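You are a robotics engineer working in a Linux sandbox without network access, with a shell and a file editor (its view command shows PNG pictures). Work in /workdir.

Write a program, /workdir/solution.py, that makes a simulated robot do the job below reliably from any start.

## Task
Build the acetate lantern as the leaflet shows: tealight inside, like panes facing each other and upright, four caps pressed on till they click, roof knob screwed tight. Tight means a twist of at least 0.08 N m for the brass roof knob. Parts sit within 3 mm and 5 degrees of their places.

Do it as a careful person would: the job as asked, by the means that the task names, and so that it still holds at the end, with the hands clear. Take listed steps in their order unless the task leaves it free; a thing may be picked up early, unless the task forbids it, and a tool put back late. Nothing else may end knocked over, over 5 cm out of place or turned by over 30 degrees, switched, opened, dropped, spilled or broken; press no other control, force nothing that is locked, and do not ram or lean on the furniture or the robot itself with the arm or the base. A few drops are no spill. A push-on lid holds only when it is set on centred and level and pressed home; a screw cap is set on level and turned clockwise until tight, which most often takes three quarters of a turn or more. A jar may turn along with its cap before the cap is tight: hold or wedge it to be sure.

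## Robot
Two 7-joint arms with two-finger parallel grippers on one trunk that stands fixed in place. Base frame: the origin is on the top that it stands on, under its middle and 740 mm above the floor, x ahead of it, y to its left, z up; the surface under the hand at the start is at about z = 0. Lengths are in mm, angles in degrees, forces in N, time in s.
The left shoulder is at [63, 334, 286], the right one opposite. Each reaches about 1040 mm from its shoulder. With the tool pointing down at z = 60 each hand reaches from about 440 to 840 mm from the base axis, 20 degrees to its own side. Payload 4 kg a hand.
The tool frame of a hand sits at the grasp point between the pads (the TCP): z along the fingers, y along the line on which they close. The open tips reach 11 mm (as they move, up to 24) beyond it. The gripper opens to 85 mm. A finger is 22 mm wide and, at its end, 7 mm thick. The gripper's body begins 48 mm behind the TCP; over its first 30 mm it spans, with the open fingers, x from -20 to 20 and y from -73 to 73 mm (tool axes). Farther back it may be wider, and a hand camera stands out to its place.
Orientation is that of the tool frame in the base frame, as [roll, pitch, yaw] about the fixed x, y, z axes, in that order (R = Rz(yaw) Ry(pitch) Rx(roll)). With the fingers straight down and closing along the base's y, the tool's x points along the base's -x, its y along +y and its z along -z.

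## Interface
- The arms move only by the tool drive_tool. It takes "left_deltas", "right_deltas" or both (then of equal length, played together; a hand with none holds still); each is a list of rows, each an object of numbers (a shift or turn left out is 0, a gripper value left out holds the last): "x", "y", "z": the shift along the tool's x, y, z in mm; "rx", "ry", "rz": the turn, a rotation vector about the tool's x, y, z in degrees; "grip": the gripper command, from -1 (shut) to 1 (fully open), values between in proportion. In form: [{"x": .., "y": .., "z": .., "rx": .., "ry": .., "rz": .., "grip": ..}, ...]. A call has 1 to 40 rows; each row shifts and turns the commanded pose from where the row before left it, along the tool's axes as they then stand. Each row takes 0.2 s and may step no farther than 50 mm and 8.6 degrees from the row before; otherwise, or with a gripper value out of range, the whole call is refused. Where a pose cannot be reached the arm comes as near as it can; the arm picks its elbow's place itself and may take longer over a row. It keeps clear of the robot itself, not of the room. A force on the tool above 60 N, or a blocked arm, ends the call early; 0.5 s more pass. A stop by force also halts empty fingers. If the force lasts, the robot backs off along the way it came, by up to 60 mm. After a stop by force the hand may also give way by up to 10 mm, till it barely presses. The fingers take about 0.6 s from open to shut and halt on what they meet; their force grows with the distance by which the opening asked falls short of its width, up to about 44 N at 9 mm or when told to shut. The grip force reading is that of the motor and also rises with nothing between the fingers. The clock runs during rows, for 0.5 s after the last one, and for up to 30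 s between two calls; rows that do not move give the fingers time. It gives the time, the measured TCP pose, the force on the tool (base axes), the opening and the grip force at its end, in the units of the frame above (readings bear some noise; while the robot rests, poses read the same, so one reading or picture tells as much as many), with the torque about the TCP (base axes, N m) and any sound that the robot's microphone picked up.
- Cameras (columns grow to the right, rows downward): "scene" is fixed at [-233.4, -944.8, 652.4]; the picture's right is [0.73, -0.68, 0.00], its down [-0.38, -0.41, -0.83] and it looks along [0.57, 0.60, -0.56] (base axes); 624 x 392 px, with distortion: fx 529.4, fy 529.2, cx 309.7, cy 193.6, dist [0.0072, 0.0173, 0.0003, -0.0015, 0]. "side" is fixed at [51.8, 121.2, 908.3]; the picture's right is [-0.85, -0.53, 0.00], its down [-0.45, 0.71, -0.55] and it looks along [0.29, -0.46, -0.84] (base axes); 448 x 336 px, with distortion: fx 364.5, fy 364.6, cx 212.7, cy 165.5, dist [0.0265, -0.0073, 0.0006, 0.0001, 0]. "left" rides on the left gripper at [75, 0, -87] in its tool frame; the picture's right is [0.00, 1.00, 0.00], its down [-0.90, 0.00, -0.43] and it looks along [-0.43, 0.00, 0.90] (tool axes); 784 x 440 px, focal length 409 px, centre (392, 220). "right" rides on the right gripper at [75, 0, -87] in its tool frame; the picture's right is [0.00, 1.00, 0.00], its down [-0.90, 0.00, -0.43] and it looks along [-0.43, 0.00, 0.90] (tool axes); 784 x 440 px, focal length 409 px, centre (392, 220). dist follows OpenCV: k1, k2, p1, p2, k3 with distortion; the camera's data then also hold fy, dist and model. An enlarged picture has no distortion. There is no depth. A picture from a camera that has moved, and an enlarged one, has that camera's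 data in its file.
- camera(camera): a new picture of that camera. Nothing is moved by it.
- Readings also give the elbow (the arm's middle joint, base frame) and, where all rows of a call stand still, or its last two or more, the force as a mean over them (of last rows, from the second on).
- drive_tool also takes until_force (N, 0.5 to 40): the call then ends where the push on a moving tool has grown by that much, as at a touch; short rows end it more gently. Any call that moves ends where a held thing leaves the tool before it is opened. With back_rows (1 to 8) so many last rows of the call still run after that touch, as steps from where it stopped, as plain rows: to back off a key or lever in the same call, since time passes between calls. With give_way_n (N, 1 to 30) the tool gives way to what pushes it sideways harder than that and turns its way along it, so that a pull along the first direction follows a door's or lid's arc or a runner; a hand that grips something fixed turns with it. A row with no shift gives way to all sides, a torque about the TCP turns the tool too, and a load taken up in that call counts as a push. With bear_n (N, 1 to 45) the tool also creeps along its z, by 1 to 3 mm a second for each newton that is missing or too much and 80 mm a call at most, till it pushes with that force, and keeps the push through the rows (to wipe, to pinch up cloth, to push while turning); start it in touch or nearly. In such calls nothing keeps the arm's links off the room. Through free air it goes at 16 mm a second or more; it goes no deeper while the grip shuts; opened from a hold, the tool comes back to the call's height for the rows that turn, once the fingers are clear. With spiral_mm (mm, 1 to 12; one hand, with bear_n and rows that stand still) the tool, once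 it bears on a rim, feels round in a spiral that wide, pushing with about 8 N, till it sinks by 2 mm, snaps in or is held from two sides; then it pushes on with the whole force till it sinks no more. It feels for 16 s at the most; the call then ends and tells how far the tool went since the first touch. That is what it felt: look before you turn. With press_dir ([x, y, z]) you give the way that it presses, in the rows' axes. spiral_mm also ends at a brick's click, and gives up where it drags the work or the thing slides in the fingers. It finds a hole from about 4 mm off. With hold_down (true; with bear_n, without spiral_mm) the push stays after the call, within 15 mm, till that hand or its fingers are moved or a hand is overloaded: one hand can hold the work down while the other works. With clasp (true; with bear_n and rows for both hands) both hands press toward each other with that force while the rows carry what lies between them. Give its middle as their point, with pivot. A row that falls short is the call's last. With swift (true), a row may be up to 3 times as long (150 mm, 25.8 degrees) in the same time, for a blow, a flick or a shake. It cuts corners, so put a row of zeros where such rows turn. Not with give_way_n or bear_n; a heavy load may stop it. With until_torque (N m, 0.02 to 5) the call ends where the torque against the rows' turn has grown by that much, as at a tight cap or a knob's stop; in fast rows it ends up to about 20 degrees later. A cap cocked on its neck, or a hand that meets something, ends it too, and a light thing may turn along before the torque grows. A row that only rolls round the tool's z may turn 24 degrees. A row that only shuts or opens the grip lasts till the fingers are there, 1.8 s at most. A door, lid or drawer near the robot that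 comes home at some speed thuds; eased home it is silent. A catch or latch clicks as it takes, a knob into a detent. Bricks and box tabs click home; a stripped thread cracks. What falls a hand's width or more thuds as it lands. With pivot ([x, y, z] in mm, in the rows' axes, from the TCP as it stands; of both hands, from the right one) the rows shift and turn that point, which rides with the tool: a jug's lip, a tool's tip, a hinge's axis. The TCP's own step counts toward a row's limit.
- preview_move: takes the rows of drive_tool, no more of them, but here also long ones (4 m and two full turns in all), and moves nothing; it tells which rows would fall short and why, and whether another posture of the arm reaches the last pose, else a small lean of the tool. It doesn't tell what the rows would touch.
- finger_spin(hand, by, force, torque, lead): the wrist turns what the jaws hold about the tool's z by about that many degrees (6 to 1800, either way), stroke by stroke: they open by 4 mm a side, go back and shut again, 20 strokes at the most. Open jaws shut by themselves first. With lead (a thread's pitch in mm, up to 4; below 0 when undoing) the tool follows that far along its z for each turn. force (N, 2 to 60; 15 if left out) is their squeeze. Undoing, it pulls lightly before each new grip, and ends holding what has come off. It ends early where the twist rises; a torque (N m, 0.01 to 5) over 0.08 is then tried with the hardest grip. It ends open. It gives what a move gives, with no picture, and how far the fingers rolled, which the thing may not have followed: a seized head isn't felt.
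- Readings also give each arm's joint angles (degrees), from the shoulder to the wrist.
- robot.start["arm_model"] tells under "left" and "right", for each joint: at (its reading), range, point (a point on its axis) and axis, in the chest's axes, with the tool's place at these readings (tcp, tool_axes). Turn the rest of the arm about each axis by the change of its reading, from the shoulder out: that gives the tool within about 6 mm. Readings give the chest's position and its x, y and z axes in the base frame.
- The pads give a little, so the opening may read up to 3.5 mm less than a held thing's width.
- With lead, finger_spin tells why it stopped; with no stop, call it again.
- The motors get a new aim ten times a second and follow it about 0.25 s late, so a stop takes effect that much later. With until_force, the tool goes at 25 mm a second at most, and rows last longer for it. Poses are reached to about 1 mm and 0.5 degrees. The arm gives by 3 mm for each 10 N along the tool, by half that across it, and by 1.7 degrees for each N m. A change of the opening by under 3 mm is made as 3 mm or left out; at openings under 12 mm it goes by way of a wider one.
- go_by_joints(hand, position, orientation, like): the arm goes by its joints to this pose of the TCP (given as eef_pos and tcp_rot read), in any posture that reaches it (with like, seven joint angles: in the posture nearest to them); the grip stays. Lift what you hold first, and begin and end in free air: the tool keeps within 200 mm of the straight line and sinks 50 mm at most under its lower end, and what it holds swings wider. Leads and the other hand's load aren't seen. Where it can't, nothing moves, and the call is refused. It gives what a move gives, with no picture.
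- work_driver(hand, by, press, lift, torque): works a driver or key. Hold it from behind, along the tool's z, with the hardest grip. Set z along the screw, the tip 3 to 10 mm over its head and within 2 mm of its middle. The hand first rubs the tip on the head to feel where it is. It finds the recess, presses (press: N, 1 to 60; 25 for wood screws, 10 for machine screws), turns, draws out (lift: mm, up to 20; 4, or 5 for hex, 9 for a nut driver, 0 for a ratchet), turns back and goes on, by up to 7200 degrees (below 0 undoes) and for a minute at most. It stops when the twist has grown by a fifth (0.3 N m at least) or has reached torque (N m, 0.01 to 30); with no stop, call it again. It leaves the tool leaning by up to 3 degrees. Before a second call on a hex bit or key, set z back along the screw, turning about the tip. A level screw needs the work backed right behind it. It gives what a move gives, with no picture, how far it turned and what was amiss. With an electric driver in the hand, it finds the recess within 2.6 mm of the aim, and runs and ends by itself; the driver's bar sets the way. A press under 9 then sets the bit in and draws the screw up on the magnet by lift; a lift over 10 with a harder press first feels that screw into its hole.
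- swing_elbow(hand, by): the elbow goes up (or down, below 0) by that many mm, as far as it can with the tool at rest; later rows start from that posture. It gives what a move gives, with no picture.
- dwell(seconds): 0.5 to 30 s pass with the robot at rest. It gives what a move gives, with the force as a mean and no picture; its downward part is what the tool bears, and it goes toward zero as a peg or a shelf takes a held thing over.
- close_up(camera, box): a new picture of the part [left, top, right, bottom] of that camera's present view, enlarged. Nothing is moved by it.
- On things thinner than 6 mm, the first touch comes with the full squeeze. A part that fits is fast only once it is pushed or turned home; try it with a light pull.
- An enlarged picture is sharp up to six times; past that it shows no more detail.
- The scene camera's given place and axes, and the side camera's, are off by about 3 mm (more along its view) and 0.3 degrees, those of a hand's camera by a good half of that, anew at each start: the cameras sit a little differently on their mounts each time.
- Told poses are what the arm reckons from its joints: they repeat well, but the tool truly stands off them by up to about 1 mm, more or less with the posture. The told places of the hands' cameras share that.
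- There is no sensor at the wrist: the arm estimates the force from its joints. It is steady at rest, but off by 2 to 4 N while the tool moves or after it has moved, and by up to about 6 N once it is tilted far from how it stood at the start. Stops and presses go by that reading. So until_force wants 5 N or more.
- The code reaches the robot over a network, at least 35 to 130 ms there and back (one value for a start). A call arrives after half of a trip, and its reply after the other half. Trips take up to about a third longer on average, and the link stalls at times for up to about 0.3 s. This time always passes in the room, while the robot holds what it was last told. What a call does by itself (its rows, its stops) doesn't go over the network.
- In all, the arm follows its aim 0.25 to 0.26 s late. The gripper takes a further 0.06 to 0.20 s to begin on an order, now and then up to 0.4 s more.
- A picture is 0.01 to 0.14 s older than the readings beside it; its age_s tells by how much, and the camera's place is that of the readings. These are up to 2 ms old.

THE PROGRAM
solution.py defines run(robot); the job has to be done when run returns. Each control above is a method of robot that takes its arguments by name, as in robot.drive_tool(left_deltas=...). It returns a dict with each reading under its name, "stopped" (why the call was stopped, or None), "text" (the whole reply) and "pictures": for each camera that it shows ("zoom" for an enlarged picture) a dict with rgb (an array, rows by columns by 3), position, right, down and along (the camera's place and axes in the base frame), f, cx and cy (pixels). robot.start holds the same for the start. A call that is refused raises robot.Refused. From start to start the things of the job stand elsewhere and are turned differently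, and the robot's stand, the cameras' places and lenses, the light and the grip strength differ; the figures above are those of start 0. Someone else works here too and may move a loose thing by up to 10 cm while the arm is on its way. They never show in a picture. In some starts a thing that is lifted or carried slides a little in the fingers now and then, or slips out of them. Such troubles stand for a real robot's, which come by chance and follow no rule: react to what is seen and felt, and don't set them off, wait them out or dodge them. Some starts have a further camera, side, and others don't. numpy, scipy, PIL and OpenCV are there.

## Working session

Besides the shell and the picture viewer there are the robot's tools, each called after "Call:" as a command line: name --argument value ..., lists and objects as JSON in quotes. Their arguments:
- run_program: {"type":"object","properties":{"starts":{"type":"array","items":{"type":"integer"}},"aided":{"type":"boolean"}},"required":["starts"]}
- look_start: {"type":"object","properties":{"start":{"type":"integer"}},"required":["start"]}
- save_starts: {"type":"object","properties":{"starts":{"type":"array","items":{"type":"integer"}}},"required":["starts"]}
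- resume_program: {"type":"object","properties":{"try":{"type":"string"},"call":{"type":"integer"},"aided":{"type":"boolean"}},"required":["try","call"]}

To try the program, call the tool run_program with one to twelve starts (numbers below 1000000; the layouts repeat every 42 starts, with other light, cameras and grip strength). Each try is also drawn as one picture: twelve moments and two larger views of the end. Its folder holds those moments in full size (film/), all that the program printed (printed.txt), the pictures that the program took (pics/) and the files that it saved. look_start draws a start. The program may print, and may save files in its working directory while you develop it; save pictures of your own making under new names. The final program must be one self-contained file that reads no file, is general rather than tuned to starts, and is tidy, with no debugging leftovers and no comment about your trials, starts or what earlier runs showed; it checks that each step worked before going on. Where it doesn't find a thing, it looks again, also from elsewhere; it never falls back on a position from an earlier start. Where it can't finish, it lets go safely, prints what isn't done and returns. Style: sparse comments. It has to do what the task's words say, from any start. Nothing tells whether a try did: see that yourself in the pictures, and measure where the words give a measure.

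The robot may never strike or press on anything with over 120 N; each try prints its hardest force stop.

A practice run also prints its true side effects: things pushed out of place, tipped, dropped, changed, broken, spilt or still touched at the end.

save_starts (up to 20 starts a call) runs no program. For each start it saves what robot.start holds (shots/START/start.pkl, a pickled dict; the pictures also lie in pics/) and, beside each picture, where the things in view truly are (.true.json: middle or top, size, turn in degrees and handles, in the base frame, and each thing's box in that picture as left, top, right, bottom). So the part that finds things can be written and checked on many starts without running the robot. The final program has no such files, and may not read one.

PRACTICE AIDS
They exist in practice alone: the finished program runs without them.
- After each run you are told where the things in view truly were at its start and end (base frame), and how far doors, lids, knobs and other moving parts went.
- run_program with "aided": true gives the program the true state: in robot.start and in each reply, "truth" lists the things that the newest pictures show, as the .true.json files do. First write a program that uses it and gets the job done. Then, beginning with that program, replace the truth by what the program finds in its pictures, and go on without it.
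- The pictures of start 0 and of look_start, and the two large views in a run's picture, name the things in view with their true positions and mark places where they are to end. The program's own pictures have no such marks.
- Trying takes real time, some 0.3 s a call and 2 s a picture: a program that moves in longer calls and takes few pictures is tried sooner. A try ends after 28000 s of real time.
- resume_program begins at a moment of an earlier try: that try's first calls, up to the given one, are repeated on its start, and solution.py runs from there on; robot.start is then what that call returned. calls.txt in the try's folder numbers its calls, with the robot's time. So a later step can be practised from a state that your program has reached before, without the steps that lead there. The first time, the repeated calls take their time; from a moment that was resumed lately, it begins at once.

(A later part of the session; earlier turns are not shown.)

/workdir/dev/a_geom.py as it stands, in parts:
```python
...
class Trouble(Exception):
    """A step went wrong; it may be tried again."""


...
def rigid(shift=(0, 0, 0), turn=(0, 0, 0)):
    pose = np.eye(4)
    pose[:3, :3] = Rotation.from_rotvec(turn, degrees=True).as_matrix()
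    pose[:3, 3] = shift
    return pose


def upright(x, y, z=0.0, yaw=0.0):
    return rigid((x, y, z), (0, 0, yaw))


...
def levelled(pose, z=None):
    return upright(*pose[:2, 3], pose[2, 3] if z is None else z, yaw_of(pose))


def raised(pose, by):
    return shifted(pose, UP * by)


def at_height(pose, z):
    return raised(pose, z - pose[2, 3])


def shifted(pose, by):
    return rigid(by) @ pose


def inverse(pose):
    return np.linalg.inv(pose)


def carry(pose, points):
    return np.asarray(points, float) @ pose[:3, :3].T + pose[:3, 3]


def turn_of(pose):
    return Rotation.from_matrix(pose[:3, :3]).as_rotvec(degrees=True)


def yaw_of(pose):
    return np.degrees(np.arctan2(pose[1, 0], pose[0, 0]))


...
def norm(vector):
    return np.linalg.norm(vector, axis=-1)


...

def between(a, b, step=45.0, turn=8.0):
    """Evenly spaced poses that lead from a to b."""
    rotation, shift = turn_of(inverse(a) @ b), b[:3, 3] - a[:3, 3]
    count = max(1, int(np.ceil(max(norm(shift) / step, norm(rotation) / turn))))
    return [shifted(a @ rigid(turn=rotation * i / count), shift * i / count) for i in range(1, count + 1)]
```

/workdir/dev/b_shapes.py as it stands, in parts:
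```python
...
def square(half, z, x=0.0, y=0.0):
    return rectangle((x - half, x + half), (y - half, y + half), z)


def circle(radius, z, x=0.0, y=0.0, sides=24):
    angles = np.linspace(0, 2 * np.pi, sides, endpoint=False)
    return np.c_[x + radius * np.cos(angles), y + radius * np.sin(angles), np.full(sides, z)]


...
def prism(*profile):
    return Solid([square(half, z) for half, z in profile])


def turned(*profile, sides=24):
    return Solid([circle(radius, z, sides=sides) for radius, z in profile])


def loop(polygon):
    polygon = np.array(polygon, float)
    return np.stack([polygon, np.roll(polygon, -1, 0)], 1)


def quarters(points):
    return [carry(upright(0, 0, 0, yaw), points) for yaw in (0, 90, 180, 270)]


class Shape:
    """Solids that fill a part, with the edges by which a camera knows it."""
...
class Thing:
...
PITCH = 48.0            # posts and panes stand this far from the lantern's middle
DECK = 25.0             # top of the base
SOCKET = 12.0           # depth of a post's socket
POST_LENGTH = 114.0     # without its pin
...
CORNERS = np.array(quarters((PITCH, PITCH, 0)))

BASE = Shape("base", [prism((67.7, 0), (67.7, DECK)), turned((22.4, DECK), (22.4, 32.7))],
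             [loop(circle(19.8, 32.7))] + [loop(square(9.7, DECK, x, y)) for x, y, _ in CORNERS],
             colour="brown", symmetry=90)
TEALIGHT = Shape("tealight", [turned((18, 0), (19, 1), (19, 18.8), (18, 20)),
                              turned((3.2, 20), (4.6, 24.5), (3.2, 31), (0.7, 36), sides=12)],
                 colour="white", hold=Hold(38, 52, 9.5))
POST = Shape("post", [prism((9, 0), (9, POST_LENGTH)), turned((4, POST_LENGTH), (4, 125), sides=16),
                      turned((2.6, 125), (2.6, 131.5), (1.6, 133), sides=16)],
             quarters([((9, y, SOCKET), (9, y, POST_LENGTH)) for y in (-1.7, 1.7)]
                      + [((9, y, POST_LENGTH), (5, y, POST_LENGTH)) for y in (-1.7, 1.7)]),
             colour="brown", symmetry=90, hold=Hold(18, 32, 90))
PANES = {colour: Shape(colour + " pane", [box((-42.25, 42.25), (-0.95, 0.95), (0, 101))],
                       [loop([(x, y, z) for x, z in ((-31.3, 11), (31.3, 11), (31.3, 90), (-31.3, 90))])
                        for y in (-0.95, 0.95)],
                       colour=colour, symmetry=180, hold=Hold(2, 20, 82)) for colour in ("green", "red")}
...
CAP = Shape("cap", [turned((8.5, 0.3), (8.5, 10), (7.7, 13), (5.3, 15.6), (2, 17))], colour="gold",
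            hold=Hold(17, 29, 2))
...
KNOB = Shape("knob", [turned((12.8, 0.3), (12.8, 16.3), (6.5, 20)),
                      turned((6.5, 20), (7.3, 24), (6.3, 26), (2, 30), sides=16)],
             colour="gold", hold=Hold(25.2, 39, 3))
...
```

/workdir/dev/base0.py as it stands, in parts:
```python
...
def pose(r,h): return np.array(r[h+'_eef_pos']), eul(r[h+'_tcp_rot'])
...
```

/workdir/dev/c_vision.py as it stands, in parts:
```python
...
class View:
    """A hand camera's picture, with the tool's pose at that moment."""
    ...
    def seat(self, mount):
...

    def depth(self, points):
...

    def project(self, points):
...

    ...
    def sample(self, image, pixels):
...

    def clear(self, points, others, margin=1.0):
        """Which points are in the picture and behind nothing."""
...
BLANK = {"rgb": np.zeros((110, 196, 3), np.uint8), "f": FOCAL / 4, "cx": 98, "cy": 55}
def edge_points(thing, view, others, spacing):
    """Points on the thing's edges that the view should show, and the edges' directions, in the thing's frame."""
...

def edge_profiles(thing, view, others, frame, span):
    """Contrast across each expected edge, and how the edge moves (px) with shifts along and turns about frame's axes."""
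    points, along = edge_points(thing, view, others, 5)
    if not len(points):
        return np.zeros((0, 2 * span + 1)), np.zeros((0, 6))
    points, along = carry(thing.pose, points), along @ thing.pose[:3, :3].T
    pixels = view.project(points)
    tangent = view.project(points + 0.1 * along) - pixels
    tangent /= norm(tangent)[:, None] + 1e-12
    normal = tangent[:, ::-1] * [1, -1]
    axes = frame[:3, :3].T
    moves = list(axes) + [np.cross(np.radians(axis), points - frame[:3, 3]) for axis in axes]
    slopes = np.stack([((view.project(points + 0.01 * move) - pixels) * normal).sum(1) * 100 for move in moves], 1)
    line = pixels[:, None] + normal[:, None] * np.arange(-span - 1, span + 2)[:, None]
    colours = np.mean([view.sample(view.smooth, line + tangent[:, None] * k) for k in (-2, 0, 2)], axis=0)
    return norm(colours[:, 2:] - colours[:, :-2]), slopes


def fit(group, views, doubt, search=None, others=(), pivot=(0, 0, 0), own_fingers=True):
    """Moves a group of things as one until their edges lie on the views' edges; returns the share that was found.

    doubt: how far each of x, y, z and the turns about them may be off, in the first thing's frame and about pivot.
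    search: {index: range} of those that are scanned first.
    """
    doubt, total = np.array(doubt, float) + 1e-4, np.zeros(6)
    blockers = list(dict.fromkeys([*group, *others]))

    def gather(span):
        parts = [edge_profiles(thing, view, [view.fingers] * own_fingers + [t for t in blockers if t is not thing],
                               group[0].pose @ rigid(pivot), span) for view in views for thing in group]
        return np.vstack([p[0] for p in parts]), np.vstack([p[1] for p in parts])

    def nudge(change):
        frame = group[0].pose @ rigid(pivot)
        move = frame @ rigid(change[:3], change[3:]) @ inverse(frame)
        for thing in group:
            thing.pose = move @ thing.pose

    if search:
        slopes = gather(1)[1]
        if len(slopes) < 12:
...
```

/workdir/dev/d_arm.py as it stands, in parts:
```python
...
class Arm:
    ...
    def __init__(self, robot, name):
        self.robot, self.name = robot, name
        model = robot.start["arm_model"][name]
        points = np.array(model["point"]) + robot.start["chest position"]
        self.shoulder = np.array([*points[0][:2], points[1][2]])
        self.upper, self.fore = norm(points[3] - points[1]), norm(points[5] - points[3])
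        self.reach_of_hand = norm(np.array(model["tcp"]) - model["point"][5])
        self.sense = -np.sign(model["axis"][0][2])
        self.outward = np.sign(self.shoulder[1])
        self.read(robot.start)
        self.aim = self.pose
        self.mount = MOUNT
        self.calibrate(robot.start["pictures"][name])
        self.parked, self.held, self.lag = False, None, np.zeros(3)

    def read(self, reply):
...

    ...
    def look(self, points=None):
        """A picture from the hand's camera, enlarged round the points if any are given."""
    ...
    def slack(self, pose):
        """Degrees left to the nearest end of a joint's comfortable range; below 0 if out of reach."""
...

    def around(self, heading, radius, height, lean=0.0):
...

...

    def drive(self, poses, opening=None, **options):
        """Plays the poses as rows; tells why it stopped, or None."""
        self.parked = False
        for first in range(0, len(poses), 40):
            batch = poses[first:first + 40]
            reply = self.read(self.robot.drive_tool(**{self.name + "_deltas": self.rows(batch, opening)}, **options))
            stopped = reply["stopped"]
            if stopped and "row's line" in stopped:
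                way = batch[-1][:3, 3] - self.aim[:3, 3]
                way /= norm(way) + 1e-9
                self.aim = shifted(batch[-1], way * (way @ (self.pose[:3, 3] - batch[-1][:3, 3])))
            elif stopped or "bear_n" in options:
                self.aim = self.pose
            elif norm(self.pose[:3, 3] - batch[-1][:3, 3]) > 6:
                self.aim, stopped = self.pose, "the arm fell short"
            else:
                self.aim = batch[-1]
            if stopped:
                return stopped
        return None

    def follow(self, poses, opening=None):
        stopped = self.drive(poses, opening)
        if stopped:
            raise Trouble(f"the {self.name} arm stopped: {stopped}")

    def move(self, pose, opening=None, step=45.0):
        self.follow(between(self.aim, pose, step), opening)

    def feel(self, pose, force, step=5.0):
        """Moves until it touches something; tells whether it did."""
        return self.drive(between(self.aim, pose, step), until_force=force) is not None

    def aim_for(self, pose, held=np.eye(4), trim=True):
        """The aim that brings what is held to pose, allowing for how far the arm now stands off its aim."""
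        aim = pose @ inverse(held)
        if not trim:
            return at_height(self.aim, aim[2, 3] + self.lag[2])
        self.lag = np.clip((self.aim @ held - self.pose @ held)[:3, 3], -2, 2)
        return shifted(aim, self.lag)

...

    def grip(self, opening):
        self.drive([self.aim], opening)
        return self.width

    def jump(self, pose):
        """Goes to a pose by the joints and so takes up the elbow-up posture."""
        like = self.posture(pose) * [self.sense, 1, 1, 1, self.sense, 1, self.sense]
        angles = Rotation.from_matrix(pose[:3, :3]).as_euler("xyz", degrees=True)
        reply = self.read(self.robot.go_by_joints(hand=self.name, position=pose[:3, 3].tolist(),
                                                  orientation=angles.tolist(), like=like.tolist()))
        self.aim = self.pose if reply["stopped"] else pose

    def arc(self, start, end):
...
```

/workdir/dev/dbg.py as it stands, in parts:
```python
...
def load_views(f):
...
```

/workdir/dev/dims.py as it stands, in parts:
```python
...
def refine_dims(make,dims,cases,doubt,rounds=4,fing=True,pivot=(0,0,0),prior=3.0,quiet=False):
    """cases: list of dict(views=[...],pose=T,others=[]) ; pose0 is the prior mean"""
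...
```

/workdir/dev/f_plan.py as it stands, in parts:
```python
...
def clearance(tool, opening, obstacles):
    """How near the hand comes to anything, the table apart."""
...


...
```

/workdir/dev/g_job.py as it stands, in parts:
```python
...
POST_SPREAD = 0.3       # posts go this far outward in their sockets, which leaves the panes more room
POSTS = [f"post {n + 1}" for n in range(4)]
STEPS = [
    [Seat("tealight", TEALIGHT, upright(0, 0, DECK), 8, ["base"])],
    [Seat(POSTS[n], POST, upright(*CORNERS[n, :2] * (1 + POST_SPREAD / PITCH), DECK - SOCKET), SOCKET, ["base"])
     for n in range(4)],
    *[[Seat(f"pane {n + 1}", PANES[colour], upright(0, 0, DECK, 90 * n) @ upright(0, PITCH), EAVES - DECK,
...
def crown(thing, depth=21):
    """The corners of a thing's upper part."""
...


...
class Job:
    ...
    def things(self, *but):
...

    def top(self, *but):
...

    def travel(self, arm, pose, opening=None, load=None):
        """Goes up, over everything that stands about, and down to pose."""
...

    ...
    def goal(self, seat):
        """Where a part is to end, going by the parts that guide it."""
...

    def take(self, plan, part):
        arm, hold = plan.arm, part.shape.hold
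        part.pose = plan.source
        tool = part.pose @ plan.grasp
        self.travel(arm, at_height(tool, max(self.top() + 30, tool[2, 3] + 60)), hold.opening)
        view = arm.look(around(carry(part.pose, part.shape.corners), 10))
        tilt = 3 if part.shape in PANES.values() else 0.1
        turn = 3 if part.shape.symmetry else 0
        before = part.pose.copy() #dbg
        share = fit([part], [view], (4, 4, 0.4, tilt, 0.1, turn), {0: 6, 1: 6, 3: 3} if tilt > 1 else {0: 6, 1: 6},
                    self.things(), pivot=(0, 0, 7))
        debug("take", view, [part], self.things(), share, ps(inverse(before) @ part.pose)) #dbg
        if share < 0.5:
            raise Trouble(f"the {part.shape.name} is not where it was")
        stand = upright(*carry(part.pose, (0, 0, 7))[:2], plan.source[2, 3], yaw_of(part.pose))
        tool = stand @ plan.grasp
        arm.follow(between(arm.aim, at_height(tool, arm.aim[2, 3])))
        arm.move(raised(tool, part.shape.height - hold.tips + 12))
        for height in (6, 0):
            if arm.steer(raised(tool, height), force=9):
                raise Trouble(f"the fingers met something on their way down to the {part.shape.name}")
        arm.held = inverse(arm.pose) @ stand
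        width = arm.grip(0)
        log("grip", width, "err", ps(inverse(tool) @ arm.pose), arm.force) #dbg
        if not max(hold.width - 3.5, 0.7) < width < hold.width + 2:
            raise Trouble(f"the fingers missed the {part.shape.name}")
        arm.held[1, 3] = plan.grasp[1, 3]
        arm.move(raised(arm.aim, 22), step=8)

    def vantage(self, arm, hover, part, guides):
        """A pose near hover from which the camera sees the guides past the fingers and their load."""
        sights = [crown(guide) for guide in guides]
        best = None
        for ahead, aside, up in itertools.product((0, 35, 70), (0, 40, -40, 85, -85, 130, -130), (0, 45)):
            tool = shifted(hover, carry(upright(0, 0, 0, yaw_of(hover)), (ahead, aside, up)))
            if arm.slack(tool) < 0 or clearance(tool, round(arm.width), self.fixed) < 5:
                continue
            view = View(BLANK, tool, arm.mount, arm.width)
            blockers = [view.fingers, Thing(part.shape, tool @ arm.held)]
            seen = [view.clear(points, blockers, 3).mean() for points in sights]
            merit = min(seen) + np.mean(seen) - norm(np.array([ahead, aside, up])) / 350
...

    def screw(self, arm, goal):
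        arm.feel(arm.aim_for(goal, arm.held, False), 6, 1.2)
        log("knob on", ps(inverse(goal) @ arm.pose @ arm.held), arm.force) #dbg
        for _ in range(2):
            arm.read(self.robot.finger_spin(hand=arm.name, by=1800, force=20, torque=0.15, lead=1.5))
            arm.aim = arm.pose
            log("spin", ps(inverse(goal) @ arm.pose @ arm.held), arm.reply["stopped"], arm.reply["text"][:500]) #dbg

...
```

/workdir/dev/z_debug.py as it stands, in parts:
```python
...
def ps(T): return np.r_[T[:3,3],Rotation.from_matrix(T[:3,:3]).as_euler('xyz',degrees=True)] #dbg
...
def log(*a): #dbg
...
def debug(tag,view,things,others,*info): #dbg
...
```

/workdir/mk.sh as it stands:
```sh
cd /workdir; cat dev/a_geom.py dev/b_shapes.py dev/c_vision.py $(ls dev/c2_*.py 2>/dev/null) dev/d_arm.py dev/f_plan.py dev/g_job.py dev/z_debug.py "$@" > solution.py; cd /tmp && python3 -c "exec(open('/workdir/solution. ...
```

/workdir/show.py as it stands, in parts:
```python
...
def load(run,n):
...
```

View /tmp/m.png

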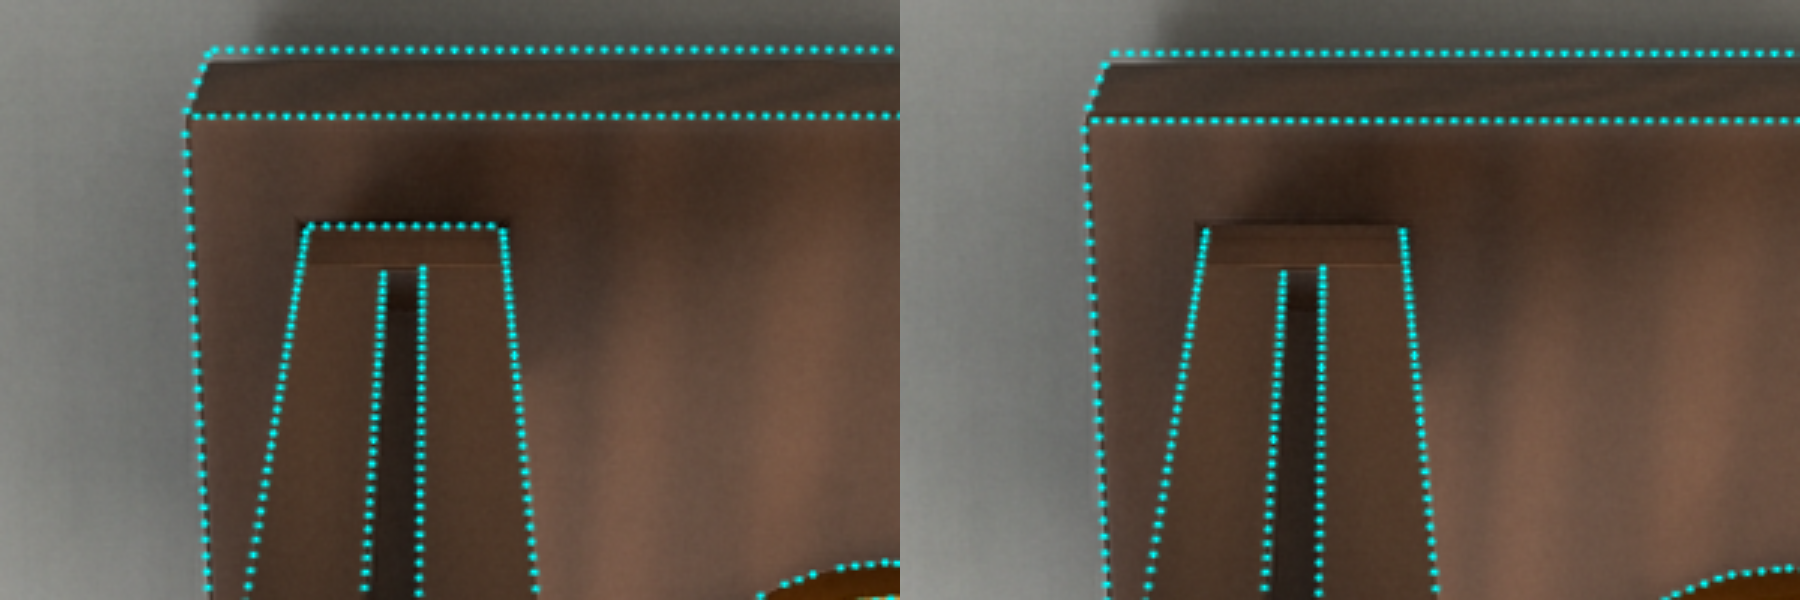

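```bash
cd /workdir; cat > dev/t11.py <<'E'
exec(open('show.py').read().split("if __name__")[0]); exec(open('dev/dims.py').read())
A=load_views('runs/012_start1/views.pkl'); V=lambda n:[v for t,v in A if t==n]
def base(half=67.7,lo=4,ro=22.4,ri=19.8,rz=32.7,so=9.7):
    return Shape("base", [prism((half, lo), (half, 25)), turned((ro, 25), (ro, rz))], [loop(circle(ri, rz))] + [loop(square(so, 25, x, y)) for x, y, _ in CORNERS])
C=[]
for run,ns in(('013_start1',(2,4,7)),('013_start9',(2,4,7,9,12,14,17))):
    for n in ns:
        v,G,O,_=load(run,n); C.append(dict(views=[v],pose=levelled(G[0].pose,0),others=G[1:]+O))
for v in V('base'): C.append(dict(views=[v],pose=upright(274,7.4,0,-84.6),others=[]))
D=refine_dims(base,dict(half=67.7,lo=4,ro=22.4,ri=19.8,rz=32.7,so=9.7),C,(2,2,1,.01,.01,1))
for c in C: print(ps(c['pose']),round(c['share'],2),round(c['rms'],2))
def post(w=8.8,L=114,g=1.7,r1=4,z1=125,r2=2.6,top=133):
    return Shape("post", [prism((w, 0), (w, L)), turned((r1, L), (r1, z1), sides=16), turned((r2, z1), (r2, top-1.5), (1.6, top), sides=16)],
             quarters([((w, y, 12), (w, y, L)) for y in (-g, g)]+ [((w, y, L), (5, y, L)) for y in (-g, g)]))
T=[Thing(POST,upright(x,y,5.5,-80)) for x,y in((309.1,179.4),(263.6,171.3),(218.9,163.8),(173.5,156.1))]; r=Thing(POST_RACK,upright(241.2,167.9,-.5,9.7))
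C=[dict(views=V('posts'),pose=t.pose,others=[o for o in T+[r] if o is not t]) for t in T]
D=refine_dims(post,dict(w=8.8,L=114,g=1.7,r1=4,z1=125,r2=2.6,top=133),C,(1,1,.01,.05,.05,1))
for v in V('posts')[:1]: pass
C=[]
for run,ns in(('013_start1',(8,)),('013_start9',(8,13,18,23)),('014_start1',(2,)),('014_start9',(2,))):
    for n in ns:
        v,G,O,_=load(run,n); C.append(dict(views=[v],pose=G[0].pose.copy(),others=[],p0=G[0].pose))
D=refine_dims(post,dict(w=8.8,L=114,g=1.7,r1=4,z1=125,r2=2.6,top=133),C,(1,1,.01,.2,.2,1))
for c in C: print(ps(inverse(c['p0'])@c['pose']),round(c['share'],2),round(c['rms'],2))
E
python3 dev/t11.py
```

```text
{'half': '67.80±0.02', 'lo': '5.07±0.08', 'ro': '22.29±0.01', 'ri': '19.74±0.02', 'rz': '32.28±0.03', 'so': '9.70±0.01'} share 0.98 rms 0.38
[274.11   7.58  -0.31   0.     0.   -84.68] 0.99 0.36
[274.23   7.68  -0.09   0.     0.   -84.68] 0.99 0.33
[273.81   6.48   0.01  -0.     0.   -84.58] 0.96 0.44
[296.03  -4.63   0.69   0.    -0.   -91.98] 0.99 0.32
[295.74  -4.53   0.44   0.     0.   -91.92] 1.0 0.39
[295.9   -5.    -0.14  -0.     0.   -92.02] 1.0 0.45
[296.06  -5.15   0.25  -0.     0.01 -91.96] 0.99 0.43
[296.18  -4.56   0.46   0.     0.   -92.04] 0.98 0.3
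[295.87  -4.56   0.62   0.     0.   -92.01] 0.96 0.3
[296.24  -4.6    0.23   0.     0.   -92.01] 0.94 0.47
[273.66   7.56  -0.66   0.     0.   -84.67] 0.99 0.32
[274.03   7.69  -0.4    0.    -0.   -84.67] 0.99 0.39
{'w': '8.96±0.01', 'L': '113.86±0.04', 'g': '1.64±0.02', 'r1': '3.85±0.03', 'z1': '124.68±0.08', 'r2': '2.54±0.00', 'top': '132.47±0.11'} share 0.97 rms 0.46
{'w': '8.90±0.02', 'L': '114.15±0.14', 'g': '1.47±0.01', 'r1': '3.94±0.01', 'z1': '125.03±0.14', 'r2': '2.60±0.00', 'top': '132.94±0.12'} share 0.96 rms 0.49
[ 0.15  0.07 -0.    0.04 -0.01 -0.26] 0.94 0.48
[ 0.16  0.06 -0.    0.04 -0.01 -0.3 ] 0.98 0.47
[ 0.16 -0.09  0.   -0.03 -0.01 -0.35] 0.96 0.52
[ 0.2   0.06  0.    0.04 -0.04 -0.52] 0.98 0.47
[ 0.24  0.15  0.    0.07 -0.05 -0.41] 0.95 0.5
[ 0.17  0.04 -0.    0.02 -0.03 -0.19] 0.96 0.48
[ 0.13  0.01 -0.   -0.    0.02 -0.01] 0.96 0.52
```

```bash
cd /workdir; python3 - <<'E'
p='dev/b_shapes.py'; s=open(p).read()
i=s.index('BASE = Shape'); j=s.index('TEALIGHT = Shape')
s=s[:i]+'''BASE = Shape("base", [prism((67.8, 5), (67.8, DECK)), turned((22.3, DECK), (22.3, 32.3))],
             [loop(circle(19.8, 32.3))] + [loop(square(9.7, DECK, x, y)) for x, y, _ in CORNERS],
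             colour="brown", symmetry=90)
'''+s[j:]
s=s.replace('''[prism((9, 0), (9, POST_LENGTH)), turned((4, POST_LENGTH), (4, 125), sides=16),''','''[prism((8.95, 0), (8.95, POST_LENGTH)), turned((3.92, POST_LENGTH), (3.92, 125), sides=16),''')
s=s.replace('''quarters([((9, y, SOCKET), (9, y, POST_LENGTH)) for y in (-1.7, 1.7)]
                      + [((9, y, POST_LENGTH), (5, y, POST_LENGTH)) for y in (-1.7, 1.7)]),''','''quarters([((8.95, y, SOCKET), (8.95, y, POST_LENGTH)) for y in (-1.55, 1.55)]
                      + [((8.95, y, POST_LENGTH), (5, y, POST_LENGTH)) for y in (-1.55, 1.55)]),''')
open(p,'w').write(s)

p='dev/c_vision.py'; s=open(p).read()
i=s.index('def edge_profiles')
s=s[:i]+'''def edge_profiles(thing, view, others, frame, span):
    """For each expected edge point: the contrast and the rise in brightness across it, how it moves (px) with
    shifts along and turns about the frame's axes, and how far (px) it may be off."""
    points, along = edge_points(thing, view, others, 5)
    if not len(points):
        return np.zeros((0, 2 * span + 1)), np.zeros((0, 2 * span + 1)), np.zeros((0, 6)), np.zeros(0)
    points, along = carry(thing.pose, points), along @ thing.pose[:3, :3].T
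    pixels = view.project(points)
    tangent = view.project(points + 0.1 * along) - pixels
    tangent /= norm(tangent)[:, None] + 1e-12
    normal = tangent[:, ::-1] * [1, -1]
    axes = frame[:3, :3].T
    moves = list(axes) + [np.cross(np.radians(axis), points - frame[:3, 3]) for axis in axes]
    slopes = np.stack([((view.project(points + 0.01 * move) - pixels) * normal).sum(1) * 100 for move in moves], 1)
    line = pixels[:, None] + normal[:, None] * np.arange(-span - 1, span + 2)[:, None]
    colours = np.mean([view.sample(view.smooth, line + tangent[:, None] * k) for k in (-2, 0, 2)], axis=0)
    light = colours.sum(-1) + 1
    return (norm(colours[:, 2:] - colours[:, :-2]), (light[:, 2:] - light[:, :-2]) / (light[:, 2:] + light[:, :-2]),
            slopes, np.hypot(0.4, 0.12 * view.f / view.depth(points)))


def fit(group, views, doubt, search=None, others=(), pivot=(0, 0, 0), own_fingers=True):
    """Moves a group of things as one until their edges lie on the views' edges; returns the share that was found.

    doubt: how far each of x, y, z and the turns about them may be off, in the first thing's frame and about pivot.
    search: {index: range} of those that are scanned first.
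    """
    doubt, total = np.r_[doubt, 0.7] + 1e-4, np.zeros(7)     # the last is how far bright spreads into dark (px)
    blockers = list(dict.fromkeys([*group, *others]))

    def gather(span):
        parts = [edge_profiles(thing, view, [view.fingers] * own_fingers + [t for t in blockers if t is not thing],
                               group[0].pose @ rigid(pivot), span) for view in views for thing in group]
        return [np.concatenate(arrays) for arrays in zip(*parts)]

    def nudge(change):
        frame = group[0].pose @ rigid(pivot)
        move = frame @ rigid(change[:3], change[3:6]) @ inverse(frame)
        for thing in group:
            thing.pose = move @ thing.pose

    if search:
        slopes = gather(1)[2]
        if len(slopes) < 12:
            return 0.0
        rates = np.percentile(np.abs(slopes), 90, axis=0)
        span = int(min(90, norm(np.array([rates[i] * reach for i, reach in search.items()])) + 3))
        contrast, _, slopes, _ = gather(span)
        axes = [np.linspace(-search[i], search[i], 2 * int(min(15, search[i] * rates[i] / 1.5 + 1)) + 1)
                if i in search else [0.0] for i in range(6)]
        coarse = max(rates[i] * (axes[i][1] - axes[i][0]) for i in search)
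        grid = np.stack(np.meshgrid(*axes), -1).reshape(-1, 6).astype(np.float32)
        merit = cv2.dilate((contrast / (contrast + 12)).astype(np.float32), np.ones((1, int(coarse / 2) * 2 + 1)))
        merit = cv2.GaussianBlur(merit, (5, 1), 1.0)
        scores = np.zeros(len(grid))
        for k in range(0, len(slopes), max(1, len(slopes) // 300)):
            scores += merit[k, np.clip(grid @ slopes[k].astype(np.float32) + span + 0.5, 0, 2 * span).astype(int)]
        total[:6] = grid[np.argmax(scores * (1 - 0.002 * ((grid / doubt[:6]) ** 2).sum(1)))]
        nudge(total)

    share = 0.0
    for width in (3.0, 1.6, 1.0):
        contrast, rise, slopes, error = gather(7)
        if len(slopes) < 12:
            return 0.0
        left, middle, right = contrast[:, :-2], contrast[:, 1:-1], contrast[:, 2:]
        peak = (middle > left) & (middle >= right) & (middle > 5)
        offsets = np.arange(-6, 7) + peak * 0.5 * (left - right) / np.minimum(left - 2 * middle + right, -1e-6)
        strength, rows = peak * middle / (middle + 15), np.arange(len(slopes))
        change = np.zeros(7)
        for _ in range(6):
            near = strength * np.exp(-0.5 * ((offsets - (slopes @ change[:6])[:, None]) / width) ** 2)
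            best, weights = near.argmax(1), near.max(1)
            share = float((weights > 0.15).mean())
            # points along one edge err alike, so together they count for no more than a few dozen
            weights *= min(1, 40 / (weights.sum() + 1e-9)) / error ** 2
            design = np.c_[slopes, rise[rows, best + 1]]
            change = np.linalg.solve(design.T @ (design * weights[:, None]) + np.diag(doubt ** -2),
                                     design.T @ (weights * offsets[rows, best]) - total / doubt ** 2)
        total[:6] += change[:6]
        nudge(change)
    return share
'''
open(p,'w').write(s)

p='dev/a_geom.py'; s=open(p).read()
s=s.replace('''    """A step went wrong; it may be tried again."""
''','''    """A step went wrong; it may be tried again."""
''')
s=s.replace('''def between(''','''def blend(a, b, share):
    return shifted(a @ rigid(turn=turn_of(inverse(a) @ b) * share), (b - a)[:3, 3] * share)


def between(''')
s=s.replace('''    rotation, shift = turn_of(inverse(a) @ b), b[:3, 3] - a[:3, 3]
    count = max(1, int(np.ceil(max(norm(shift) / step, norm(rotation) / turn))))
    return [shifted(a @ rigid(turn=rotation * i / count), shift * i / count) for i in range(1, count + 1)]''','''    count = max(1, int(np.ceil(max(norm((b - a)[:3, 3]) / step, norm(turn_of(inverse(a) @ b)) / turn))))
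    return [blend(a, b, i / count) for i in range(1, count + 1)]''')
open(p,'w').write(s)

p='dev/d_arm.py'; s=open(p).read()
i=s.index('    def drive('); j=s.index('    def grip(')
s=s[:i]+'''    def drive(self, poses, opening=None, **options):
        """Plays the poses as rows; tells why it stopped, or None."""
        self.parked = False
        for first in range(0, len(poses), 40):
            batch = poses[first:first + 40]
            reply = self.read(self.robot.drive_tool(**{self.name + "_deltas": self.rows(batch, opening)}, **options))
            stopped = reply["stopped"]
            if stopped and "row's line" in stopped:
                way = batch[-1][:3, 3] - self.aim[:3, 3]
                way /= norm(way) + 1e-9
                self.aim = shifted(batch[-1], way * (way @ (self.pose[:3, 3] - batch[-1][:3, 3])))
            elif stopped:
                log("STOP", stopped) #dbg
                self.aim = self.pose
            else:
                self.aim = batch[-1]
            if stopped and "left the tool" in stopped:
                raise Trouble(f"a part slipped out of the {self.name} hand")
            if stopped:
                return stopped
        return None

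    def follow(self, poses, opening=None):
        """Moves through free air. Rows add up small errors, so the aim is then drawn towards the measured pose."""
        far = norm((poses[-1] - self.aim)[:3, 3]) > 120
        stopped = self.drive(poses, opening)
        miss = norm((self.pose - self.aim)[:3, 3])
        if miss > 3: log("MISS", self.name, ps(inverse(self.aim) @ self.pose), np.array(self.reply[self.name + "_joint angles"])) #dbg
        self.aim = blend(self.aim, self.pose, 0.8 if far else 0.45)
        if stopped or miss > 8:
            raise Trouble(f"the {self.name} arm did not get there: {stopped or 'out of reach'}")

    def move(self, pose, opening=None, step=45.0):
        self.follow(between(self.aim, pose, step), opening)

    def feel(self, pose, force, step=5.0):
        """Moves until it touches something; tells whether it did."""
        return self.drive(between(self.aim, pose, step), until_force=force) is not None

    def ease(self):
        """Takes back the push that is left after a touch."""
        if self.pose[2, 3] > self.aim[2, 3] + 0.8:
            self.drive(between(self.aim, at_height(self.aim, self.pose[2, 3] - 0.4)))

'''+s[j:]
s=s.replace("self.parked, self.held, self.lag = False, None, np.zeros(3)","self.parked, self.held = False, None")
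s=s.replace('''        self.aim = self.pose if reply["stopped"] else pose
''','''        self.aim = self.pose
''').replace('''        reply = self.read(self.robot.go_by_joints(hand=self.name, position=pose[:3, 3].tolist(),
                                                  orientation''','''        self.read(self.robot.go_by_joints(hand=self.name, position=pose[:3, 3].tolist(),
                                          orientation''')
open(p,'w').write(s)

p='dev/g_job.py'; s=open(p).read()
s=s.replace("upright(*CORNERS[n, :2] * (1 + POST_SPREAD / PITCH), DECK - SOCKET), SOCKET, [\"base\"])\n     for n in range(4)],","upright(*CORNERS[n, :2], DECK - SOCKET), SOCKET, [\"base\"]) for n in range(4)],")
i=s.index('    def take('); j=s.index('    def screw(')
s=s[:i]+'''    def take(self, plan, part):
        arm, hold = plan.arm, part.shape.hold
        part.pose = plan.source
        tool = part.pose @ plan.grasp
        self.travel(arm, at_height(tool, max(self.top() + 30, tool[2, 3] + 60)), hold.opening)
        view = arm.look(around(carry(part.pose, part.shape.corners), 10))
        tilt = 3 if part.shape in PANES.values() else 0.05
        turn = 3 if part.shape.symmetry else 0
        before = part.pose.copy() #dbg
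        share = fit([part], [view], (4, 4, 0.5, tilt, 0.05, turn), {0: 6, 1: 6, 3: 3} if tilt > 1 else {0: 6, 1: 6},
                    self.things(), pivot=(0, 0, 7))
        debug("take", view, [part], self.things(), share, ps(inverse(before) @ part.pose)) #dbg
        if share < 0.5:
            raise Trouble(f"the {part.shape.name} is not where it was")
        stand = upright(*carry(part.pose, (0, 0, 7))[:2], plan.source[2, 3], yaw_of(part.pose))
        tool = stand @ plan.grasp
        arm.move(at_height(tool, arm.aim[2, 3]))
        arm.move(raised(tool, part.shape.height - hold.tips + 12))
        if arm.feel(tool, 9):
            raise Trouble(f"the fingers met something on their way down to the {part.shape.name}")
        arm.held = inverse(arm.pose) @ stand
        width = arm.grip(0)
        log("grip", width, "err", ps(inverse(tool) @ arm.pose), arm.force) #dbg
        if not max(hold.width - 3.5, 0.7) < width < hold.width + 2:
            raise Trouble(f"the fingers missed the {part.shape.name}")
        arm.held[1, 3] = plan.grasp[1, 3]
        arm.move(raised(arm.aim, 22), step=8)

    def vantage(self, arm, hover, part, guides):
        """A pose near hover from which the camera sees the guides past the fingers and their load."""
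        sights = [crown(guide) for guide in guides]
        best = None
        for ahead, aside, up in itertools.product((0, 35, 70), (0, 40, -40, 85, -85, 130, -130), (0, 45)):
            tool = shifted(hover, carry(upright(0, 0, 0, yaw_of(hover)), (ahead, aside, up)))
            if arm.slack(tool) < 0 or clearance(tool, round(arm.width), self.fixed) < 5:
                continue
            view = View(BLANK, tool, arm.mount, arm.width)
            blockers = [view.fingers, Thing(part.shape, tool @ arm.held)]
            seen = [min(0.75, view.clear(points, blockers, 3).mean()) for points in sights]
            merit = min(seen) + np.mean(seen) - norm(np.array([ahead, aside, up])) / 250
            if best is None or merit > best[0]:
                best = merit, tool
        return best[1] if best else hover

    def find_lantern(self, view, others=()):
        group = list(self.built.values())
        before = group[0].pose.copy() #dbg
        share = fit(group, [view], (4, 4, 0.3, 0, 0, 2), {0: 5, 1: 5}, [*self.things(), *others])
        debug("lantern", view, group, [*self.things(), *others], share, ps(inverse(before) @ group[0].pose)) #dbg
        if share < 0.5:
            raise Trouble("the lantern is not where it was")

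    def find_load(self, arm, part, view, doubt_z):
        part.pose = view.tool @ arm.held
        hold = part.shape.hold
        before = part.pose.copy() #dbg
        share = fit([part], [view], (1, 0.3, doubt_z, 0.1, 0.3, 0.2 if part.shape.symmetry else 0), {0: 2, 1: 1},
                    self.things(part), pivot=(0, hold.offset, hold.tips + 10))
        debug("load", view, [part], self.things(part), share, ps(inverse(before) @ part.pose)) #dbg
        arm.held = inverse(view.tool) @ part.pose

    def sight(self, arm, part, seat, doubt_z):
        """Measures the load and its guides in one close picture."""
        guides = [self.built[name] for name in seat.guides]
        rim = carry(self.goal(seat), (0, 0, seat.depth))[None]
        view = arm.look(np.vstack([carry(arm.pose @ arm.held, part.shape.corners), around(rim, 32)]))
        self.find_load(arm, part, view, doubt_z)
        before = guides[0].pose.copy() #dbg
        share = fit(guides, [view], (0.8, 0.8, 0, 0, 0, 0.1), others=self.things())
        debug("near", view, guides, self.things(), share, ps(inverse(before) @ guides[0].pose)) #dbg

    def put(self, plan, part, seat):
        arm = plan.arm
        guides = [self.built[name] for name in seat.guides]
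        likeness = inverse(self.goal(seat)) @ plan.target
        hover = at_height(plan.target, self.top(part)) @ inverse(arm.held)
        spot = self.vantage(arm, hover, part, guides)
        log("vantage", spot[:3, 3] - hover[:3, 3]) #dbg
        self.travel(arm, spot, load=part)
        view = arm.look(around(np.vstack([crown(guide) for guide in guides]), 25))
        part.pose = arm.pose @ arm.held
        self.find_lantern(view, [part])
        for guide in guides:
            if guide.shape is not BASE:
                before = guide.pose.copy() #dbg
                share = fit([guide], [view], (0.6, 0.6, 0, 0.2, 0.2, 1), others=self.things(), pivot=(0, 0, guide.shape.height - 15))
                debug("guide", view, [guide], self.things(), share, ps(inverse(before) @ guide.pose)) #dbg

        def tool(height, aside=(0, 0)):
            return self.goal(seat) @ likeness @ upright(*aside, height) @ inverse(arm.held)

        def off():
            return ps(inverse(self.goal(seat) @ likeness) @ arm.pose @ arm.held)

        arm.follow(between(arm.aim, at_height(tool(0), arm.aim[2, 3])) + between(at_height(tool(0), arm.aim[2, 3]), tool(seat.depth + 16)))
        arm.move(tool(seat.depth + 8), step=4)
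        self.sight(arm, part, seat, 0.7)
        log("sight", off()) #dbg
        for attempt, aside in enumerate(RETRIES):
            arm.move(tool(seat.depth + 3, aside), step=3)
            log("poise", off(), arm.force) #dbg
            touched = arm.feel(tool(max(seat.depth - 5, 0), aside), 6, 1.3)
            log("enter", attempt, touched, off(), arm.force) #dbg
            height = off()[2]
            if height < seat.depth - 3 or part.shape is KNOB:
                break
            if attempt == 0:
                arm.held = arm.held @ upright(0, 0, np.clip(seat.depth - height, -3, 3))
                arm.move(raised(arm.aim, 5))
                self.sight(arm, part, seat, 0.1)
        else:
            raise Trouble(f"the {part.shape.name} does not go in")
        if part.shape is KNOB:
            self.screw(arm, self.goal(seat) @ likeness)
        else:
            if seat.depth > 12:
                touched = arm.feel(tool(4), 9)
                log("slide", touched, off(), arm.force) #dbg
            outward = carry(inverse(self.goal(seat) @ likeness), self.built["base"].place)[:2] * -POST_SPREAD / PITCH
            touched = arm.feel(tool(-4, outward * (part.shape is POST)), 6, 1.3)
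            log("seat", touched, off(), arm.force) #dbg
            if part.shape is CAP:
                arm.feel(raised(arm.aim, -18), 26, 2)
                log("press", off(), arm.force, arm.reply["text"][-300:].replace("\\n", "|")) #dbg
            arm.ease()
        part.pose = arm.pose @ arm.held
        arm.grip(part.shape.hold.opening)
        arm.move(raised(arm.aim, max(70, self.top() + 30 - arm.aim[2, 3])))
        view = arm.look(around(np.vstack([carry(part.pose, part.shape.corners), *map(crown, guides)]), 8))
        self.find_lantern(view, [part])
        part.pose = self.goal(seat) @ likeness
        share = fit([part], [view], (1.5, 1.5, 0.1, 0.05, 0.05, 2 if part.shape.symmetry else 0), {0: 2, 1: 2}, self.things())
        debug("check", view, [part], self.things(), share, ps(inverse(self.goal(seat) @ likeness) @ part.pose)) #dbg
        if share < 0.5:
            raise Trouble(f"the {part.shape.name} did not stay in its place")
        self.loose.remove(part)
        self.built[seat.name] = part

'''+s[j:]
s=s.replace('''        arm.feel(arm.aim_for(goal, arm.held, False), 6, 1.2)
''','''        arm.feel(goal @ inverse(arm.held), 6, 1.2)
''').replace('arm.reply["text"][:500]','arm.reply["text"][-400:].replace("\\n", "|")')
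s=s.replace('''POSTS = [f''','''RETRIES = [(0, 0), (0, 0), (0.8, 0), (-0.8, 0), (0, 0.7), (0, -0.7), (1.5, 0), (-1.5, 0)]
POSTS = [f''')
open(p,'w').write(s)
E
sh mk.sh dev/y_stub.py
```

```text
(no output)
```

Call:
run_program --starts '[1,15,16]' --aided true

```text
start 1: the program crashed; ended at 128 s after 84 calls; force stops 0; side effects: lan post1 is still touched; picture: runs/021_start1/film.png
truly, at the start (base frame, mm): lantern base middle [274.0, 7.0, 17.0], turned -85.0 degrees; lantern post middle [173.0, 156.0, 72.0], turned -80.0 degrees; lantern post middle [219.0, 164.0, 72.0], turned -80.0 degrees; lantern post middle [264.0, 172.0, 72.0], turned -80.0 degrees; lantern post middle [309.0, 180.0, 72.0], turned -80.0 degrees; battery tealight middle [471.0, 306.0, 18.0], turned 13.0 degrees; green lantern pane middle [353.0, -215.0, 55.0], turned -67.0 degrees; green lantern pane middle [264.0, -252.0, 55.0], turned -67.0 degrees; red lantern pane middle [309.0, -233.0, 55.0], turned -67.0 degrees; red lantern pane middle [397.0, -197.0, 55.0], turned -67.0 degrees; lantern top frame middle [443.0, -2.0, 5.0], turned -89.0 degrees; copper lantern roof middle [443.0, 200.0, 31.0], turned 118.0 degrees; gold post cap middle [506.0, -191.0, 9.0], turned 129.0 degrees; gold post cap middle [405.0, -367.0, 9.0], turned -121.0 degrees; gold post cap middle [322.0, -391.0, 9.0], turned -39.0 degrees; gold post cap middle [292.0, -107.0, 9.0], turned 132.0 degrees
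truly, at the end (base frame, mm): lantern base middle [274.0, 7.0, 17.0], turned -85.0 degrees; lantern post middle [173.0, 156.0, 72.0], turned -80.0 degrees; lantern post middle [317.0, 57.0, 81.0], turned 5.0 degrees; lantern post middle [264.0, 171.0, 72.0], turned -80.0 degrees; lantern post middle [309.0, 179.0, 72.0], turned -80.0 degrees; battery tealight middle [274.0, 6.0, 44.0], turned -5.0 degrees; green lantern pane middle [353.0, -215.0, 55.0], turned -67.0 degrees; green lantern pane middle [264.0, -252.0, 55.0], turned -67.0 degrees; red lantern pane middle [309.0, -233.0, 55.0], turned -67.0 degrees; red lantern pane middle [397.0, -197.0, 55.0], turned -67.0 degrees; lantern top frame middle [443.0, -2.0, 5.0], turned -89.0 degrees; copper lantern roof middle [443.0, 200.0, 31.0], turned 118.0 degrees; gold post cap middle [506.0, -191.0, 9.0], turned 129.0 degrees; gold post cap middle [405.0, -367.0, 9.0], turned -121.0 degrees; gold post cap middle [322.0, -391.0, 9.0], turned -39.0 degrees; gold post cap middle [292.0, -107.0, 9.0], turned 132.0 degrees
Traceback (most recent call last):
  File "solution.py", line 945, in run
    Job(robot).build()
    ~~~~~~~~~~~~~~~~^^
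  File "solution.py", line 939, in build
    self.put(plan, part, seat)
    ~~~~~~~~^^^^^^^^^^^^^^^^^^
  File "solution.py", line 893, in put
    raise Trouble(f"the {part.shape.name} does not go in")
<run_path>.Trouble: the post does not go in

start 15: the program crashed; ended at 558 s after 380 calls; force stops 0; side effects: none; picture: runs/021_start15/film.png
truly, at the start (base frame, mm): lantern base middle [321.0, -7.0, 17.0], turned -88.0 degrees; lantern post middle [154.0, 137.0, 72.0], turned -101.0 degrees; lantern post middle [199.0, 128.0, 72.0], turned -101.0 degrees; lantern post middle [245.0, 119.0, 72.0], turned -101.0 degrees; lantern post middle [290.0, 111.0, 72.0], turned -101.0 degrees; battery tealight middle [132.0, -30.0, 18.0], turned 155.0 degrees; green lantern pane middle [412.0, -162.0, 55.0], turned -78.0 degrees; green lantern pane middle [318.0, -182.0, 55.0], turned -78.0 degrees; red lantern pane middle [365.0, -172.0, 55.0], turned -78.0 degrees; red lantern pane middle [459.0, -152.0, 55.0], turned -78.0 degrees; lantern top frame middle [470.0, -15.0, 5.0], turned -90.0 degrees; copper lantern roof middle [481.0, 327.0, 31.0], turned -86.0 degrees; gold post cap middle [178.0, -98.0, 9.0], turned 39.0 degrees; gold post cap middle [165.0, -321.0, 9.0], turned 115.0 degrees; gold post cap middle [244.0, -355.0, 9.0], turned -11.0 degrees; gold post cap middle [189.0, -195.0, 9.0], turned 86.0 degrees
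truly, at the end (base frame, mm): lantern base middle [321.0, -7.0, 17.0], turned -88.0 degrees; lantern post middle [370.0, -53.0, 80.0], turned -178.0 degrees; lantern post middle [368.0, 43.0, 80.0], turned 2.0 degrees; lantern post middle [271.0, 40.0, 80.0], turned 2.0 degrees; lantern post middle [274.0, -56.0, 80.0], turned -88.0 degrees; battery tealight middle [321.0, -7.0, 44.0], turned 172.0 degrees; green lantern pane middle [369.0, -5.0, 76.0], turned -88.0 degrees; green lantern pane middle [273.0, -8.0, 76.0], turned -88.0 degrees; red lantern pane middle [319.0, 42.0, 76.0], turned 2.0 degrees; red lantern pane middle [322.0, -55.0, 76.0], turned -178.0 degrees; lantern top frame middle [320.0, -6.0, 133.0], turned -88.0 degrees; copper lantern roof middle [320.0, -6.0, 162.0], turned -178.0 degrees; gold post cap middle [370.0, -53.0, 147.0], turned 64.0 degrees; gold post cap middle [367.0, 43.0, 148.0], turned -55.0 degrees; gold post cap middle [271.0, 40.0, 147.0], turned -60.0 degrees; gold post cap middle [274.0, -56.0, 147.0], turned 89.0 degrees
Traceback (most recent call last):
  File "solution.py", line 945, in run
    Job(robot).build()
    ~~~~~~~~~~~~~~~~^^
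  File "solution.py", line 936, in build
    plan, part, seat = min([entry for entry in plans if entry[0]], key=lambda entry: entry[0].cost)
                       ~~~^^^^^^^^^^^^^^^^^^^^^^^^^^^^^^^^^^^^^^^^^^^^^^^^^^^^^^^^^^^^^^^^^^^^^^^^^
ValueError: min() iterable argument is empty

start 16: the program crashed; ended at 168 s after 106 calls; force stops 0; side effects: lan post1 is still touched; picture: runs/021_start16/film.png
truly, at the start (base frame, mm): lantern base middle [296.0, -8.0, 17.0], turned -81.0 degrees; lantern post middle [262.0, 154.0, 72.0], turned -101.0 degrees; lantern post middle [307.0, 146.0, 72.0], turned -101.0 degrees; lantern post middle [352.0, 137.0, 72.0], turned -101.0 degrees; lantern post middle [398.0, 129.0, 72.0], turned -101.0 degrees; battery tealight middle [130.0, -25.0, 18.0], turned 163.0 degrees; green lantern pane middle [384.0, -162.0, 55.0], turned -82.0 degrees; green lantern pane middle [289.0, -176.0, 55.0], turned -82.0 degrees; red lantern pane middle [337.0, -169.0, 55.0], turned -82.0 degrees; red lantern pane middle [432.0, -156.0, 55.0], turned -82.0 degrees; lantern top frame middle [460.0, 5.0, 5.0], turned -87.0 degrees; copper lantern roof middle [144.0, 104.0, 31.0], turned -23.0 degrees; gold post cap middle [177.0, -261.0, 9.0], turned -16.0 degrees; gold post cap middle [374.0, -275.0, 9.0], turned -115.0 degrees; gold post cap middle [185.0, -124.0, 9.0], turned 139.0 degrees; gold post cap middle [80.0, -145.0, 9.0], turned 75.0 degrees
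truly, at the end (base frame, mm): lantern base middle [296.0, -8.0, 17.0], turned -81.0 degrees; lantern post middle [262.0, 154.0, 72.0], turned -101.0 degrees; lantern post middle [336.0, 47.0, 80.0], turned 9.0 degrees; lantern post middle [352.0, 137.0, 72.0], turned -101.0 degrees; lantern post middle [255.0, -63.0, 80.0], turned -171.0 degrees; battery tealight middle [296.0, -8.0, 44.0], turned 119.0 degrees; green lantern pane middle [384.0, -162.0, 55.0], turned -82.0 degrees; green lantern pane middle [289.0, -176.0, 55.0], turned -82.0 degrees; red lantern pane middle [337.0, -169.0, 55.0], turned -82.0 degrees; red lantern pane middle [432.0, -156.0, 55.0], turned -82.0 degrees; lantern top frame middle [460.0, 5.0, 5.0], turned -87.0 degrees; copper lantern roof middle [144.0, 104.0, 31.0], turned -23.0 degrees; gold post cap middle [177.0, -261.0, 9.0], turned -16.0 degrees; gold post cap middle [374.0, -275.0, 9.0], turned -115.0 degrees; gold post cap middle [185.0, -124.0, 9.0], turned 139.0 degrees; gold post cap middle [80.0, -145.0, 9.0], turned 75.0 degrees
Traceback (most recent call last):
  File "solution.py", line 945, in run
    Job(robot).build()
    ~~~~~~~~~~~~~~~~^^
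  File "solution.py", line 939, in build
    self.put(plan, part, seat)
    ~~~~~~~~^^^^^^^^^^^^^^^^^^
  File "solution.py", line 893, in put
    raise Trouble(f"the {part.shape.name} does not go in")
<run_path>.Trouble: the post does not go in
```

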